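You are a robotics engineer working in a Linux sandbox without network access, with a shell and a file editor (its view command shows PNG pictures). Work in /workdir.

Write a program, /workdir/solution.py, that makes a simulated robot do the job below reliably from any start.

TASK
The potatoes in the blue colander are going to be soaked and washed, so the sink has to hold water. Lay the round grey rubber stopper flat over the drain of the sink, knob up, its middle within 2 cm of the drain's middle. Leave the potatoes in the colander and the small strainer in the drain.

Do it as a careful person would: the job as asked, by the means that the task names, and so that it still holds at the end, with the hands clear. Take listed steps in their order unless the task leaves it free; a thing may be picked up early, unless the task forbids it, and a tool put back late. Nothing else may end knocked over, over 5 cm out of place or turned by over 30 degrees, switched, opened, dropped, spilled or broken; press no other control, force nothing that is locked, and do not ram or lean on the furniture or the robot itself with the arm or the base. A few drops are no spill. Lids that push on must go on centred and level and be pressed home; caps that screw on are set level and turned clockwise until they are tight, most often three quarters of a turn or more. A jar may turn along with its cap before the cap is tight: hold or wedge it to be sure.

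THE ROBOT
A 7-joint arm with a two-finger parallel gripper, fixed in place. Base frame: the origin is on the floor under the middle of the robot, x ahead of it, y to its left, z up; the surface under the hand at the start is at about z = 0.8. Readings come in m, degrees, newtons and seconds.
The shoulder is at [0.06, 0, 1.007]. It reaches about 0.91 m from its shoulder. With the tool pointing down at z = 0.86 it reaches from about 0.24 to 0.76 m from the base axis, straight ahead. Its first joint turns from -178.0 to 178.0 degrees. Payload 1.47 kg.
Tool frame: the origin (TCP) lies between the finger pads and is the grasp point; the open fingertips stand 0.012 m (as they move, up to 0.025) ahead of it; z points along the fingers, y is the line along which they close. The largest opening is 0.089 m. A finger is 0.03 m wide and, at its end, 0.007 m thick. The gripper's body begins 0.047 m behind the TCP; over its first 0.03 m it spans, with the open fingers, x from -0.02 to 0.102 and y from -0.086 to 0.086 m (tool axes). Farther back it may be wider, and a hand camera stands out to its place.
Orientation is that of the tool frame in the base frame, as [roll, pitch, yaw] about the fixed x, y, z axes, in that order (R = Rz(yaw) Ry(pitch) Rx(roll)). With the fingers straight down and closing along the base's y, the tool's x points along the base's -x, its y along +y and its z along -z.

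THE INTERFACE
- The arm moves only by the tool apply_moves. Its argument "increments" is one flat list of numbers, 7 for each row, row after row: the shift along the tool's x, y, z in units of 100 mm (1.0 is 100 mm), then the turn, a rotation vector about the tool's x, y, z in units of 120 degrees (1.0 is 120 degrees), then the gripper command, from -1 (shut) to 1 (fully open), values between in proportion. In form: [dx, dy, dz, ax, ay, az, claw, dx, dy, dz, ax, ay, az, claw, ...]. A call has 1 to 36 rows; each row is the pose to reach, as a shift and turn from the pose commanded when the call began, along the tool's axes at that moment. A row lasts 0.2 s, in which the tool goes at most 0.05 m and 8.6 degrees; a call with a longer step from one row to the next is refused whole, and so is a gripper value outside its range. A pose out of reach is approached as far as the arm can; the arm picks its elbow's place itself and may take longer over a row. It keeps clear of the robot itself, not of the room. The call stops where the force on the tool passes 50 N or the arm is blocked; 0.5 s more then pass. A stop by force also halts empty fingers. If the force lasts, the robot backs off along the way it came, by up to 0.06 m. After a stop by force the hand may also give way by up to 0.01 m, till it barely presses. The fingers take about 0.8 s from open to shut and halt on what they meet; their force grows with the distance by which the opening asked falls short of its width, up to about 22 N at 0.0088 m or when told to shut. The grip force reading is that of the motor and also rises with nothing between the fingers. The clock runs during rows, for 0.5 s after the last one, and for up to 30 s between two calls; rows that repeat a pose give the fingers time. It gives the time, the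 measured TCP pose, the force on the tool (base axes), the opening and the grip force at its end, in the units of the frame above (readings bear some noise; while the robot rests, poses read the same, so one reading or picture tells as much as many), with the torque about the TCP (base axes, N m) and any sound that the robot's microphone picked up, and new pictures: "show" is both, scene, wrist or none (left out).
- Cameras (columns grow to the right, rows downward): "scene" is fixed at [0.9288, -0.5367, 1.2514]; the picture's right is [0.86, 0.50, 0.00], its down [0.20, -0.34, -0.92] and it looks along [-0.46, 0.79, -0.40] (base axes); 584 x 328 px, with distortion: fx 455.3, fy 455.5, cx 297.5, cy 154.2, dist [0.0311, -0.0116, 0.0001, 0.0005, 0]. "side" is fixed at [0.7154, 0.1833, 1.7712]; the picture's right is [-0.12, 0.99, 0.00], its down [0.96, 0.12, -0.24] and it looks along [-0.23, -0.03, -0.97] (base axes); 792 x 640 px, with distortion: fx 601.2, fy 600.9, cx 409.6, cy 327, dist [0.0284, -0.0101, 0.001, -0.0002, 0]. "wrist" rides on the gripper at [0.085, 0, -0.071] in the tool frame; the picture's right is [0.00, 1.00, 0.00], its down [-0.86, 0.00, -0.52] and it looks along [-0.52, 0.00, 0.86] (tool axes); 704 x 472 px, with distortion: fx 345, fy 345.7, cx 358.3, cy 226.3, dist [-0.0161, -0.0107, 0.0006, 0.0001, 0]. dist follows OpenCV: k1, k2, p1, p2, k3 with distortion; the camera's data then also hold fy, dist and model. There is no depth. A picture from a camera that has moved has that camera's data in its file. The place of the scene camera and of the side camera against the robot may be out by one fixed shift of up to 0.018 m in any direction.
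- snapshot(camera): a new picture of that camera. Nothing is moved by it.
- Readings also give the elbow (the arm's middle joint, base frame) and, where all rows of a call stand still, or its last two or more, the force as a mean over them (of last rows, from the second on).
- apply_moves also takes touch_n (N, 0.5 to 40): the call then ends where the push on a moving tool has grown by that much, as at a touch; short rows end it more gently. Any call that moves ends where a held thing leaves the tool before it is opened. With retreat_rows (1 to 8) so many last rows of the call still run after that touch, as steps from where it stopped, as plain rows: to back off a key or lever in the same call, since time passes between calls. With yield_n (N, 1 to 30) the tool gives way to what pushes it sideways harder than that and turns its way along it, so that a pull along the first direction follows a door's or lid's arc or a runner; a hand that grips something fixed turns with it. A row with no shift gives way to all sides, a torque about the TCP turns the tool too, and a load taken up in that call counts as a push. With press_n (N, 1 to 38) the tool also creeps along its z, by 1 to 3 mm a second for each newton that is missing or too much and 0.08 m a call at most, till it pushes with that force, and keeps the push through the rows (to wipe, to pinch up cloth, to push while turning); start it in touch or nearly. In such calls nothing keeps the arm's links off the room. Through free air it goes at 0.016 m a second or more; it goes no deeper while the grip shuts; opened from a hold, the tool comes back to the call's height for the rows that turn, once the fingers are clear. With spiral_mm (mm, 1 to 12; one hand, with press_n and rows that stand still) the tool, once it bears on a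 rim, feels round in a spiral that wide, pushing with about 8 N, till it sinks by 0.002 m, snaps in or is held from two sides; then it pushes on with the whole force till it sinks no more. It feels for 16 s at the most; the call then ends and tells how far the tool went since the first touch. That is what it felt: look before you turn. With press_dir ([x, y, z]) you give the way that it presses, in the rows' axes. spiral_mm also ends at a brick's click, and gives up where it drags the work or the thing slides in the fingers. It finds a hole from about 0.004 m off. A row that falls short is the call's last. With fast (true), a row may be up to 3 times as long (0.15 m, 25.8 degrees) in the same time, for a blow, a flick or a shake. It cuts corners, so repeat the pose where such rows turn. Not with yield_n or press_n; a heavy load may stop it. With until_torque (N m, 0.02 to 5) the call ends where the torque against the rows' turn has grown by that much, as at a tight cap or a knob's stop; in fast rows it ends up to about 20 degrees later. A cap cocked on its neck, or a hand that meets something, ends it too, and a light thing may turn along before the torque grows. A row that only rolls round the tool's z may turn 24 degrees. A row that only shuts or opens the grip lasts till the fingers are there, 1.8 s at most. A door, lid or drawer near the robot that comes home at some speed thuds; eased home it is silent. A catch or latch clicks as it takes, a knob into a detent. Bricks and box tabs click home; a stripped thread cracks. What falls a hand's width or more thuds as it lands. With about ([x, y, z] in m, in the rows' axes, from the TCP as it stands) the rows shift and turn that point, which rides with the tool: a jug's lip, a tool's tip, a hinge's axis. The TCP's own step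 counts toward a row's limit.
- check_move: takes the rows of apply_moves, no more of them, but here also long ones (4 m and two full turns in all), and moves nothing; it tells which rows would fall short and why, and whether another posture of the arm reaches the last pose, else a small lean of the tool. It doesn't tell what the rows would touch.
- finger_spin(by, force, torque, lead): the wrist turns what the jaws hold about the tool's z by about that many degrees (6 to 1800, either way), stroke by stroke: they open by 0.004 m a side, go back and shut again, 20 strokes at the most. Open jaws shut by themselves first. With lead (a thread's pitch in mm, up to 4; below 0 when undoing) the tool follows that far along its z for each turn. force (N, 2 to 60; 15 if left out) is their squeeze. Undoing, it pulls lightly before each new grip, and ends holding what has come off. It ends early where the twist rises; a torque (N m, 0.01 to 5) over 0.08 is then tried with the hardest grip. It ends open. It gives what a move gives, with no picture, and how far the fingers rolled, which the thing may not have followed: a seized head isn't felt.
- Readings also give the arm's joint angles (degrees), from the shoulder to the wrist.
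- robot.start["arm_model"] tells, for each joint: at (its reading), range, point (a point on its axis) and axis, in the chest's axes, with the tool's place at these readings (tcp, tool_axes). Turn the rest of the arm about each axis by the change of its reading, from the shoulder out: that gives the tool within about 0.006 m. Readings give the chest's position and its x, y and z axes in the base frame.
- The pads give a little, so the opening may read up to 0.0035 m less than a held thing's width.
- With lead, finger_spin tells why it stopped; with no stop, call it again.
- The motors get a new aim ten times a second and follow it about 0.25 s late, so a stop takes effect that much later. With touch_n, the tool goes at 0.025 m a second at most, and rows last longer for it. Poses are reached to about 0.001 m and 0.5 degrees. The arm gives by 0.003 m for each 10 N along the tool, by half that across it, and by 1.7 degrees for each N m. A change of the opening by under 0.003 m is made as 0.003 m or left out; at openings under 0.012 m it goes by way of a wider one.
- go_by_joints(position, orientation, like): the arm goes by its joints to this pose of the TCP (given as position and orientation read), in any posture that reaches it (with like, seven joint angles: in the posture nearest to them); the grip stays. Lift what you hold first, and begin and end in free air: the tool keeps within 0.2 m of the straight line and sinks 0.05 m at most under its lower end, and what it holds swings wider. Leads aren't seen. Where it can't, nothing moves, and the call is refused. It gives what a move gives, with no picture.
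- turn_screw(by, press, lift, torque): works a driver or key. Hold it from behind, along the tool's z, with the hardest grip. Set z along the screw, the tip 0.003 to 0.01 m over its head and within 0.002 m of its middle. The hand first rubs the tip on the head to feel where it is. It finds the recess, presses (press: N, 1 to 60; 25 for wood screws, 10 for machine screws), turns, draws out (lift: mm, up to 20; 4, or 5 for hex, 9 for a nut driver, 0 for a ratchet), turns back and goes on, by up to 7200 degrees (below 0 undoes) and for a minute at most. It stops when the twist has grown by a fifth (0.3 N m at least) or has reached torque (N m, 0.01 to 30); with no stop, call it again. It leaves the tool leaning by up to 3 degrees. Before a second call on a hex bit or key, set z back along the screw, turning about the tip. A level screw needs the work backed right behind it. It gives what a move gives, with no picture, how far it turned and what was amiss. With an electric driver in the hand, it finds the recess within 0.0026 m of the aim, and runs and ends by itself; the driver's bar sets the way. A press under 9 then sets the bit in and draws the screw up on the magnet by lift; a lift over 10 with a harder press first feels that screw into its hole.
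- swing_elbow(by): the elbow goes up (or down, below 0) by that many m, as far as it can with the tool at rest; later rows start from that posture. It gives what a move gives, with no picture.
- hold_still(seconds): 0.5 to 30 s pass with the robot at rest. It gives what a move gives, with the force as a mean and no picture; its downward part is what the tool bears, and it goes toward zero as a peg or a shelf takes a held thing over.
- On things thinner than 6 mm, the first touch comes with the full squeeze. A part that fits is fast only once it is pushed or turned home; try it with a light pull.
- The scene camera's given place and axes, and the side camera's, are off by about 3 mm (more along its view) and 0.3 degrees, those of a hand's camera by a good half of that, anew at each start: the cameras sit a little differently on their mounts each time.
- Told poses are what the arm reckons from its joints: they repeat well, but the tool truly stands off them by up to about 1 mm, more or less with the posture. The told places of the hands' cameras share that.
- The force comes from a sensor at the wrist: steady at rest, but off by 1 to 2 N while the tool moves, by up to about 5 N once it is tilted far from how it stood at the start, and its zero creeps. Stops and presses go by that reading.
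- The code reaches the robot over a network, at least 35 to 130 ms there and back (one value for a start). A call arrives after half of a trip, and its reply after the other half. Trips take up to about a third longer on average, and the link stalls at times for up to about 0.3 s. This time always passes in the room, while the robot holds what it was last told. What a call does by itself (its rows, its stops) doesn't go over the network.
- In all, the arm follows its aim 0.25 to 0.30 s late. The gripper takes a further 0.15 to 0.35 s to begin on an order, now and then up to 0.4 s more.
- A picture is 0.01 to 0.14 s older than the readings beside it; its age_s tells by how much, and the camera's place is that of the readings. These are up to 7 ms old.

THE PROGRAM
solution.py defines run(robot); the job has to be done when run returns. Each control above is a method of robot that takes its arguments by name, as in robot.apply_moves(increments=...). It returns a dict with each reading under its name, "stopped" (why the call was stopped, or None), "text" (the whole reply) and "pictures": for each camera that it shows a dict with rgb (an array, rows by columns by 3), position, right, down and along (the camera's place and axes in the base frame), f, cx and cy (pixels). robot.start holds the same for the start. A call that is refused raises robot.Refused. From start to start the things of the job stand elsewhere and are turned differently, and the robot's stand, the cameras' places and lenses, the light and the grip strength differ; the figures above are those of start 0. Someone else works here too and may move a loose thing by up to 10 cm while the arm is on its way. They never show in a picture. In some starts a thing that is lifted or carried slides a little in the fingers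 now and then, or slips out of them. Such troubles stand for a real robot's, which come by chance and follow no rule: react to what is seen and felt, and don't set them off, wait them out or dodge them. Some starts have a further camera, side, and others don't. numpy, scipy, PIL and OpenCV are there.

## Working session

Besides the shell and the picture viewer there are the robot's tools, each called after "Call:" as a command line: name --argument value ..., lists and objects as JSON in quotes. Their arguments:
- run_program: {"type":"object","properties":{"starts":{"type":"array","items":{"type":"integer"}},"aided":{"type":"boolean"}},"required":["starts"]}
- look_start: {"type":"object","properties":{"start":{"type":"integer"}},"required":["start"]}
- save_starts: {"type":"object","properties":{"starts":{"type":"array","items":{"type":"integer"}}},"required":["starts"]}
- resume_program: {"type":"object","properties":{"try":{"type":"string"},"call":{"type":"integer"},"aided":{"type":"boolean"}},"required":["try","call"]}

Start 0 reads:
t: 0.0
position: [0.3885, -0.0777, 1.0801]
orientation: [-180.0, 0.0, 179.9]
contact_force: [0.0, 0.0, 0.0]
ft_torque: [0.0, 0.0, 0.0]
finger_gap: 0.0888
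grip_force: 0.0
joint angles: [-99.2, -60.2, 47.6, 120.2, 41.6, 104.8, 122.1]
elbow: [0.1358, 0.227, 1.183]
chest position: [-0.0001, -0.0001, 1.007]
chest axes: [[1.0, -0.0002, 0.0], [0.0002, 1.0, 0.0], [0.0, 0.0, 1.0]]
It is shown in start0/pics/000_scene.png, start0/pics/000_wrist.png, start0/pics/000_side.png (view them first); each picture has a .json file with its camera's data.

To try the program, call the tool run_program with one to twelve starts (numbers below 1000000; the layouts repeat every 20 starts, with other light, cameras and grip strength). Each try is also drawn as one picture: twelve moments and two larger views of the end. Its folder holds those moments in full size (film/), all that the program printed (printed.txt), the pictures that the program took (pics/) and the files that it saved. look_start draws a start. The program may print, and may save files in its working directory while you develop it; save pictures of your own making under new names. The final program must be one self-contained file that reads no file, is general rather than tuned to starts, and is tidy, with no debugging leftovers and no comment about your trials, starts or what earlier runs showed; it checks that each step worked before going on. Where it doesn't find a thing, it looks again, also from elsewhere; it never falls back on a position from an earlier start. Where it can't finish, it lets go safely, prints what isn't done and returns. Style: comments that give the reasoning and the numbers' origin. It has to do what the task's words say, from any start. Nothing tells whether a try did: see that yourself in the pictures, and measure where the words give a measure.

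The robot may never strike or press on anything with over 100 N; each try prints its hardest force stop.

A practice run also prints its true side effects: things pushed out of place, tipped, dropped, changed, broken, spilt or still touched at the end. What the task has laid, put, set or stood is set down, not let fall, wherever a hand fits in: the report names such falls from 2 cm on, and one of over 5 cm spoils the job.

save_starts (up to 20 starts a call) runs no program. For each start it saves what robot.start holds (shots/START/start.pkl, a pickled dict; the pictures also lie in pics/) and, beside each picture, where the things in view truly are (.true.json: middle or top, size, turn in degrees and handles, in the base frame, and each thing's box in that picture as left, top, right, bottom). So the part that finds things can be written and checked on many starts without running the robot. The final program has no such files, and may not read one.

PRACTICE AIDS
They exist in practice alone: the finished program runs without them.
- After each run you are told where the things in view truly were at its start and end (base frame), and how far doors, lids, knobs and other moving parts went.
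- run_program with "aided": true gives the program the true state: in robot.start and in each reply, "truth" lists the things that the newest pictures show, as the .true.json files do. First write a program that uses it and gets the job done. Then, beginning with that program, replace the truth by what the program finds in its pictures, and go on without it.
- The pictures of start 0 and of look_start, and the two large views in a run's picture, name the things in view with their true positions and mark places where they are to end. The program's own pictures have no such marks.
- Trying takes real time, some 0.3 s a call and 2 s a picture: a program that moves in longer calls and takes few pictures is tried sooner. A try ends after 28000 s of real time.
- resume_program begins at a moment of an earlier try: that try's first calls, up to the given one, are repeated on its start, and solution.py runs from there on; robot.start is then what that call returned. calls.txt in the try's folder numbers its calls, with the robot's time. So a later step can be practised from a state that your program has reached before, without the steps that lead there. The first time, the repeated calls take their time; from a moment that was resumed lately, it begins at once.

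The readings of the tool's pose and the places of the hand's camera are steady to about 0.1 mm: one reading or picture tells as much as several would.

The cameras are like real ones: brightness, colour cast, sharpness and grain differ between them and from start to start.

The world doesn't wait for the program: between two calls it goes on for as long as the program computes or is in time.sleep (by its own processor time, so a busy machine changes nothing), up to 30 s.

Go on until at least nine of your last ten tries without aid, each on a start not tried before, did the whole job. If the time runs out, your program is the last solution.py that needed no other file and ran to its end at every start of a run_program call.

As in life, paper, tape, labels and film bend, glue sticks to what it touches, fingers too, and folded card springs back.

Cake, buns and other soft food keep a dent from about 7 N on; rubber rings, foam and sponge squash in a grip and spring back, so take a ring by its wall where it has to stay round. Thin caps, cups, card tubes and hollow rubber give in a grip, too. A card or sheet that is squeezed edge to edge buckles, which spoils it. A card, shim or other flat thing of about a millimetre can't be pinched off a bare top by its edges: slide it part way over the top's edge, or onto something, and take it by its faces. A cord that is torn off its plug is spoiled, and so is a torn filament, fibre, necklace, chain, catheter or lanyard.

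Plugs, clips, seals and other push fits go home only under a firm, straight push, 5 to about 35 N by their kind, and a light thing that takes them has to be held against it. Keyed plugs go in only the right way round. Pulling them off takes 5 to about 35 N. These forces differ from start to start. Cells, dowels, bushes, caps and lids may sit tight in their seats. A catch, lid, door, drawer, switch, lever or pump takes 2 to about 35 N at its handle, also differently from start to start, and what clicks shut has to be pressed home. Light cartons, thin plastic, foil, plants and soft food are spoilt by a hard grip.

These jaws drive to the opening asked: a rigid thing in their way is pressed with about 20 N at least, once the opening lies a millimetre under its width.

```bash
cd /workdir; ls -laR . | head -50; cat start0/pics/*.json
```

```text
.:
total 16
drwxr-xr-x  4 agent agent 4096 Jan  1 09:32 .
drwxr-xr-x 22 root  root  4096 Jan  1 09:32 ..
drwxr-xr-x  2 agent agent 4096 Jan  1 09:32 pics
drwxr-xr-x  3 agent agent 4096 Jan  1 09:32 start0

./pics:
total 8
drwxr-xr-x 2 agent agent 4096 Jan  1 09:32 .
drwxr-xr-x 4 agent agent 4096 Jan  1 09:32 ..

./start0:
total 12
drwxr-xr-x 3 agent agent 4096 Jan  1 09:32 .
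drwxr-xr-x 4 agent agent 4096 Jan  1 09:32 ..
drwxr-xr-x 2 agent agent 4096 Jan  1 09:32 pics

./start0/pics:
total 1468
drwxr-xr-x 2 agent agent   4096 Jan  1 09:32 .
drwxr-xr-x 3 agent agent   4096 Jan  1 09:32 ..
-rw-r--r-- 1 agent agent    274 Jan  1  1970 000_scene.json
-rw-r--r-- 1 agent agent 276760 Jan  1  1970 000_scene.png
-rw-r--r-- 1 agent agent    276 Jan  1  1970 000_side.json
-rw-r--r-- 1 agent agent 725486 Jan  1  1970 000_side.png
-rw-r--r-- 1 agent agent    274 Jan  1  1970 000_wrist.json
-rw-r--r-- 1 agent agent 472248 Jan  1  1970 000_wrist.png
{"position": [0.9288, -0.5367, 1.2514], "right": [0.8637, 0.504, 0.0], "down": [0.2002, -0.3431, -0.9177], "along": [-0.4625, 0.7927, -0.3972], "f": 455.3, "cx": 297.5, "cy": 154.2, "fy": 455.5, "dist": [0.0311, -0.0116, 0.0001, 0.0005, 0], "model": "radial", "age_s": 0.04}{"position": [0.7154, 0.1833, 1.7712], "right": [-0.1189, 0.9929, 0.0], "down": [0.9648, 0.1156, -0.2364], "along": [-0.2347, -0.0281, -0.9717], "f": 601.2, "cx": 409.6, "cy": 327.0, "fy": 600.9, "dist": [0.0284, -0.0101, 0.001, -0.0002, 0], "model": "radial", "age_s": 0.047}{"position": [0.3025, -0.0781, 1.1506], "right": [0.0004, 1.0, 0.0028], "down": [0.8553, -0.0018, 0.5183], "along": [0.5183, 0.0022, -0.8553], "f": 345.0, "cx": 358.3, "cy": 226.3, "fy": 345.7, "dist": [-0.0161, -0.0107, 0.0006, 0.0001, 0], "model": "radial", "age_s": 0.03}
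```

View /workdir/start0/pics/000_scene.png

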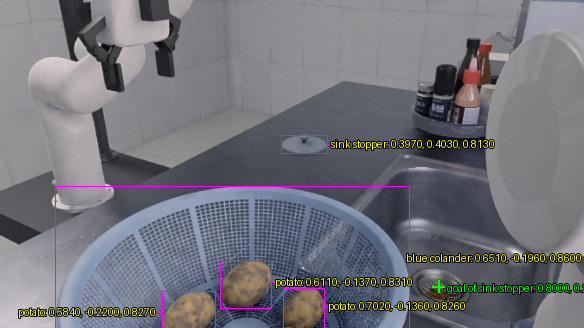

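View /workdir/start0/pics/000_wrist.png

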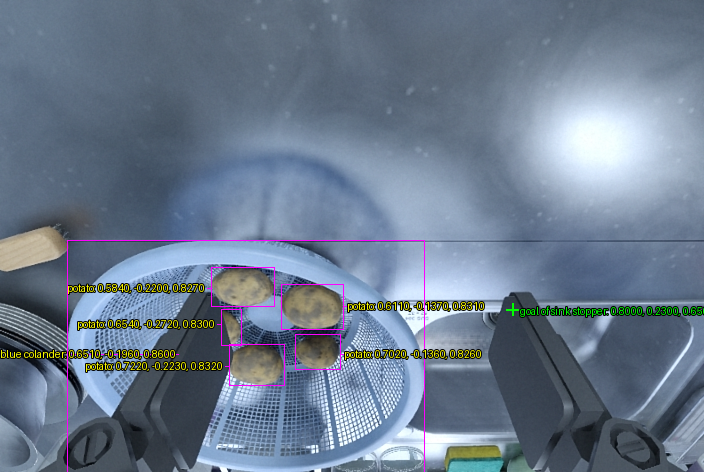

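View /workdir/start0/pics/000_side.png

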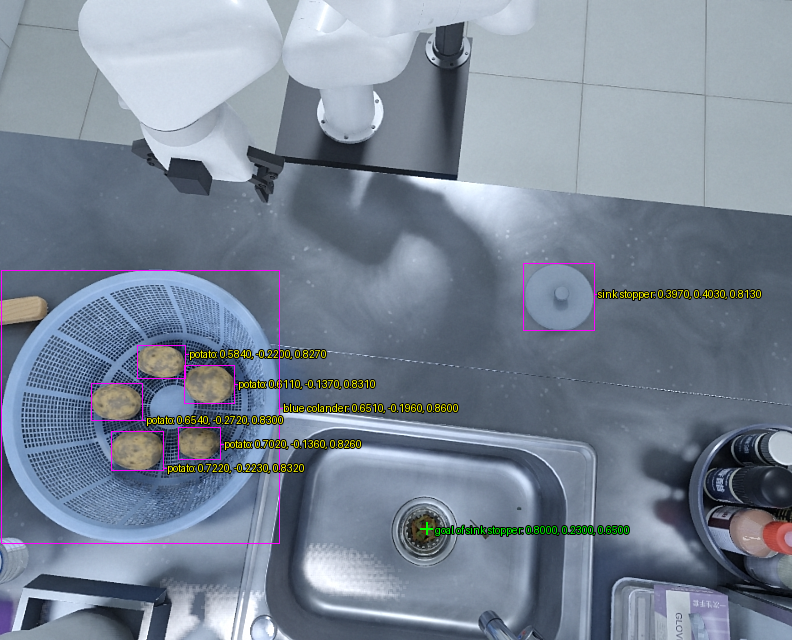

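Call:
save_starts --starts '[0,1,2,3,4,5,6,7,8,9,10,11,12,13,14,15,16,17,18,19]'

```text
shots/0: start.pkl, pics/000_scene.true.json, pics/000_wrist.true.json, pics/000_side.true.json
shots/1: start.pkl, pics/000_scene.true.json, pics/000_wrist.true.json, pics/000_side.true.json
shots/2: start.pkl, pics/000_scene.true.json, pics/000_wrist.true.json, pics/000_side.true.json
shots/3: start.pkl, pics/000_scene.true.json, pics/000_wrist.true.json, pics/000_side.true.json
shots/4: start.pkl, pics/000_scene.true.json, pics/000_wrist.true.json, pics/000_side.true.json
shots/5: start.pkl, pics/000_scene.true.json, pics/000_wrist.true.json, pics/000_side.true.json
shots/6: start.pkl, pics/000_scene.true.json, pics/000_wrist.true.json, pics/000_side.true.json
shots/7: start.pkl, pics/000_scene.true.json, pics/000_wrist.true.json, pics/000_side.true.json
shots/8: start.pkl, pics/000_scene.true.json, pics/000_wrist.true.json, pics/000_side.true.json
shots/9: start.pkl, pics/000_scene.true.json, pics/000_wrist.true.json, pics/000_side.true.json
shots/10: start.pkl, pics/000_scene.true.json, pics/000_wrist.true.json, pics/000_side.true.json
shots/11: start.pkl, pics/000_scene.true.json, pics/000_wrist.true.json, pics/000_side.true.json
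shots/12: start.pkl, pics/000_scene.true.json, pics/000_wrist.true.json, pics/000_side.true.json
shots/13: start.pkl, pics/000_scene.true.json, pics/000_wrist.true.json, pics/000_side.true.json
shots/14: start.pkl, pics/000_scene.true.json, pics/000_wrist.true.json, pics/000_side.true.json
shots/15: start.pkl, pics/000_scene.true.json, pics/000_wrist.true.json, pics/000_side.true.json
shots/16: start.pkl, pics/000_scene.true.json, pics/000_wrist.true.json, pics/000_side.true.json
shots/17: start.pkl, pics/000_scene.true.json, pics/000_wrist.true.json, pics/000_side.true.json
shots/18: start.pkl, pics/000_scene.true.json, pics/000_wrist.true.json, pics/000_side.true.json
shots/19: start.pkl, pics/000_scene.true.json, pics/000_wrist.true.json, pics/000_side.true.json
```

```bash
cd /workdir; ls shots/0 shots/0/pics; cat shots/0/pics/*.true.json; python3 -c "
import pickle,numpy as np
s=pickle.load(open('shots/0/start.pkl','rb'))
for k,v in s.items():
    if k=='pictures':
        for c,p in v.items(): print(c,{a:(b if a!='rgb' else b.shape) for a,b in p.items()})
    else: print(k,v)
"; nproc; python3 -c "import cv2,scipy,numpy,sys;print(cv2.__version__,scipy.__version__,numpy.__version__,sys.version)"
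```

```text
shots/0:
pics
start.pkl

shots/0/pics:
000_scene.json
000_scene.png
000_scene.true.json
000_side.json
000_side.png
000_side.true.json
000_wrist.json
000_wrist.png
000_wrist.true.json
{"time_s": 0.0, "things": [{"name": "sink stopper", "centre": [0.397, 0.403, 0.813], "size": [0.116, 0.116, 0.027], "yaw": 93.0, "tilt": 0, "foot_top_z": [0.8, 0.827], "handles": [[0.397, 0.403, 0.82]], "box": [281, 135, 327, 153]}, {"name": "sink", "top": [0.811, 0.214, 0.65], "size": [0.35, 0.224], "yaw": -90.0}, {"name": "potato", "centre": [0.611, -0.137, 0.831], "size": [0.078, 0.058, 0.051], "yaw": -90.0, "tilt": 10, "foot_top_z": [0.799, 0.862], "box": [220, 261, 271, 308]}, {"name": "potato", "centre": [0.584, -0.22, 0.827], "size": [0.076, 0.05, 0.045], "yaw": -90.0, "tilt": 13, "foot_top_z": [0.797, 0.857], "box": [162, 291, 215, 329]}, {"name": "blue colander", "centre": [0.651, -0.196, 0.86], "size": [0.38, 0.38, 0.121], "yaw": -90.0, "tilt": 0, "foot_top_z": [0.8, 0.921], "box": [55, 186, 409, 330]}, {"name": "potato", "centre": [0.702, -0.136, 0.826], "size": [0.063, 0.047, 0.044], "yaw": -89.0, "tilt": 18, "foot_top_z": [0.797, 0.855], "box": [283, 288, 324, 329]}, {"name": "potato", "centre": [0.654, -0.272, 0.83], "size": [0.075, 0.055, 0.049], "yaw": -90.0, "tilt": 9, "foot_top_z": [0.8, 0.859]}, {"name": "potato", "centre": [0.722, -0.223, 0.832], "size": [0.078, 0.058, 0.053], "yaw": -90.0, "tilt": 9, "foot_top_z": [0.799, 0.865]}]}{"time_s": 0.0, "things": [{"name": "sink stopper", "centre": [0.397, 0.403, 0.813], "size": [0.116, 0.116, 0.027], "yaw": 93.0, "tilt": 0, "foot_top_z": [0.8, 0.827], "handles": [[0.397, 0.403, 0.82]], "box": [523, 263, 594, 330]}, {"name": "sink", "top": [0.811, 0.214, 0.65], "size": [0.35, 0.224], "yaw": -90.0}, {"name": "potato",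 "centre": [0.611, -0.137, 0.831], "size": [0.078, 0.058, 0.051], "yaw": -90.0, "tilt": 10, "foot_top_z": [0.799, 0.862], "box": [184, 365, 234, 403]}, {"name": "potato", "centre": [0.584, -0.22, 0.827], "size": [0.076, 0.05, 0.045], "yaw": -90.0, "tilt": 13, "foot_top_z": [0.797, 0.857], "box": [137, 345, 185, 378]}, {"name": "blue colander", "centre": [0.651, -0.196, 0.86], "size": [0.38, 0.38, 0.121], "yaw": -90.0, "tilt": 0, "foot_top_z": [0.8, 0.921], "box": [1, 270, 279, 543]}, {"name": "potato", "centre": [0.702, -0.136, 0.826], "size": [0.063, 0.047, 0.044], "yaw": -89.0, "tilt": 18, "foot_top_z": [0.797, 0.855], "box": [178, 427, 220, 459]}, {"name": "potato", "centre": [0.654, -0.272, 0.83], "size": [0.075, 0.055, 0.049], "yaw": -90.0, "tilt": 9, "foot_top_z": [0.8, 0.859], "box": [91, 383, 142, 420]}, {"name": "potato", "centre": [0.722, -0.223, 0.832], "size": [0.078, 0.058, 0.053], "yaw": -90.0, "tilt": 9, "foot_top_z": [0.799, 0.865], "box": [111, 431, 163, 470]}]}{"time_s": 0.0, "things": [{"name": "sink stopper", "centre": [0.397, 0.403, 0.813], "size": [0.116, 0.116, 0.027], "yaw": 93.0, "tilt": 0, "foot_top_z": [0.8, 0.827], "handles": [[0.397, 0.403, 0.82]]}, {"name": "sink", "top": [0.811, 0.214, 0.65], "size": [0.35, 0.224], "yaw": -90.0}, {"name": "potato", "centre": [0.611, -0.137, 0.831], "size": [0.078, 0.058, 0.051], "yaw": -90.0, "tilt": 10, "foot_top_z": [0.799, 0.862], "box": [281, 284, 343, 329]}, {"name": "potato", "centre": [0.584, -0.22, 0.827], "size": [0.076, 0.05, 0.045], "yaw": -90.0, "tilt": 13, "foot_top_z": [0.797, 0.857], "box": [211, 267, 274, 306]}, {"name": "blue colander", "centre": [0.651, -0.196, 0.86], "size": [0.38, 0.38, 0.121], "yaw": -90.0, "tilt": 0, "foot_top_z": [0.8, 0.921], "box": [67, 240, 424, 473]}, {"name": "potato",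 "centre": [0.702, -0.136, 0.826], "size": [0.063, 0.047, 0.044], "yaw": -89.0, "tilt": 18, "foot_top_z": [0.797, 0.855], "box": [295, 334, 340, 369]}, {"name": "potato", "centre": [0.654, -0.272, 0.83], "size": [0.075, 0.055, 0.049], "yaw": -90.0, "tilt": 9, "foot_top_z": [0.8, 0.859], "box": [221, 309, 241, 345]}, {"name": "potato", "centre": [0.722, -0.223, 0.832], "size": [0.078, 0.058, 0.053], "yaw": -90.0, "tilt": 9, "foot_top_z": [0.799, 0.865], "box": [229, 344, 284, 385]}]}stopped None
text t: 0.0
position: [0.3885, -0.0777, 1.0801]
orientation: [-180.0, 0.0, 179.9]
contact_force: [0.0, 0.0, 0.0]
ft_torque: [0.0, 0.0, 0.0]
finger_gap: 0.0888
grip_force: 0.0
joint angles: [-99.2, -60.2, 47.6, 120.2, 41.6, 104.8, 122.1]
elbow: [0.1358, 0.227, 1.183]
chest position: [-0.0001, -0.0001, 1.007]
chest axes: [[1.0, -0.0002, 0.0], [0.0002, 1.0, 0.0], [0.0, 0.0, 1.0]]
t 0.0
position [0.3885, -0.0777, 1.0801]
orientation [-180.0, 0.0, 179.9]
contact_force [0.0, 0.0, 0.0]
ft_torque [0.0, 0.0, 0.0]
finger_gap 0.0888
grip_force 0.0
joint angles [-99.2, -60.2, 47.6, 120.2, 41.6, 104.8, 122.1]
elbow [0.1358, 0.227, 1.183]
chest position [-0.0001, -0.0001, 1.007]
chest axes [[1.0, -0.0002, 0.0], [0.0002, 1.0, 0.0], [0.0, 0.0, 1.0]]
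scene {'position': array([ 0.9288, -0.5367,  1.2514]), 'right': array([0.8637, 0.504 , 0.    ]), 'down': array([ 0.2002, -0.3431, -0.9177]), 'along': array([-0.4625,  0.7927, -0.3972]), 'f': 455.3, 'cx': 297.5, 'cy': 154.2, 'fy': 455.5, 'dist': array([ 0.0311, -0.0116,  0.0001,  0.0005,  0.    ]), 'model': 'radial', 'age_s': 0.04, 'rgb': (328, 584, 3)}
wrist {'position': array([ 0.3025, -0.0781,  1.1506]), 'right': array([4.0e-04, 1.0e+00, 2.8e-03]), 'down': array([ 0.8553, -0.0018,  0.5183]), 'along': array([ 0.5183,  0.0022, -0.8553]), 'f': 345.0, 'cx': 358.3, 'cy': 226.3, 'fy': 345.7, 'dist': array([-0.0161, -0.0107,  0.0006,  0.0001,  0.    ]), 'model': 'radial', 'age_s': 0.03, 'rgb': (472, 704, 3)}
side {'position': array([0.7154, 0.1833, 1.7712]), 'right': array([-0.1189,  0.9929,  0.    ]), 'down': array([ 0.9648,  0.1156, -0.2364]), 'along': array([-0.2347, -0.0281, -0.9717]), 'f': 601.2, 'cx': 409.6, 'cy': 327.0, 'fy': 600.9, 'dist': array([ 0.0284, -0.0101,  0.001 , -0.0002,  0.    ]), 'model': 'radial', 'age_s': 0.047, 'rgb': (640, 792, 3)}
arm_model {'at': [-99.24, -60.21, 47.62, 120.22, 41.57, 104.82, 122.13], 'range': [[-175.0, 175.0], [-116.0, 118.0], [-175.0, 175.0], [-3.0, 181.0], [-175.0, 175.0], [-95.0, 178.0], [-175.0, 175.0]], 'point': [[0.06, 0.0, 0.0], [0.06, 0.0, 0.0], [0.1009, 0.251, 0.1456], [0.1363, 0.2274, 0.1763], [0.3478, -0.0134, 0.3199], [0.3478, -0.0134, 0.3199], [0.3882, -0.0777, 0.2228]], 'axis': [[0.0, 0.0, 1.0], [0.987, -0.1607, 0.0], [0.1394, 0.8566, 0.4968], [0.7242, 0.254, -0.6411], [0.5134, -0.8193, 0.2554], [0.8473, 0.5312, 0.0006], [0.0003, 0.0007, -1.0]], 'slides': [False, False, False, False, False, False, False], 'tcp': [0.3883, -0.0776, 0.073], 'tool_axes': [[-1.0, 0.0008, -0.0003], [0.0008, 1.0, 0.0007], [0.0003, 0.0007, -1.0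]]}
2
4.12.0 1.16.1 2.3.5 3.13.15 (main, Aug  5 2026, 12:25:43) [GCC 15.3.0]
```

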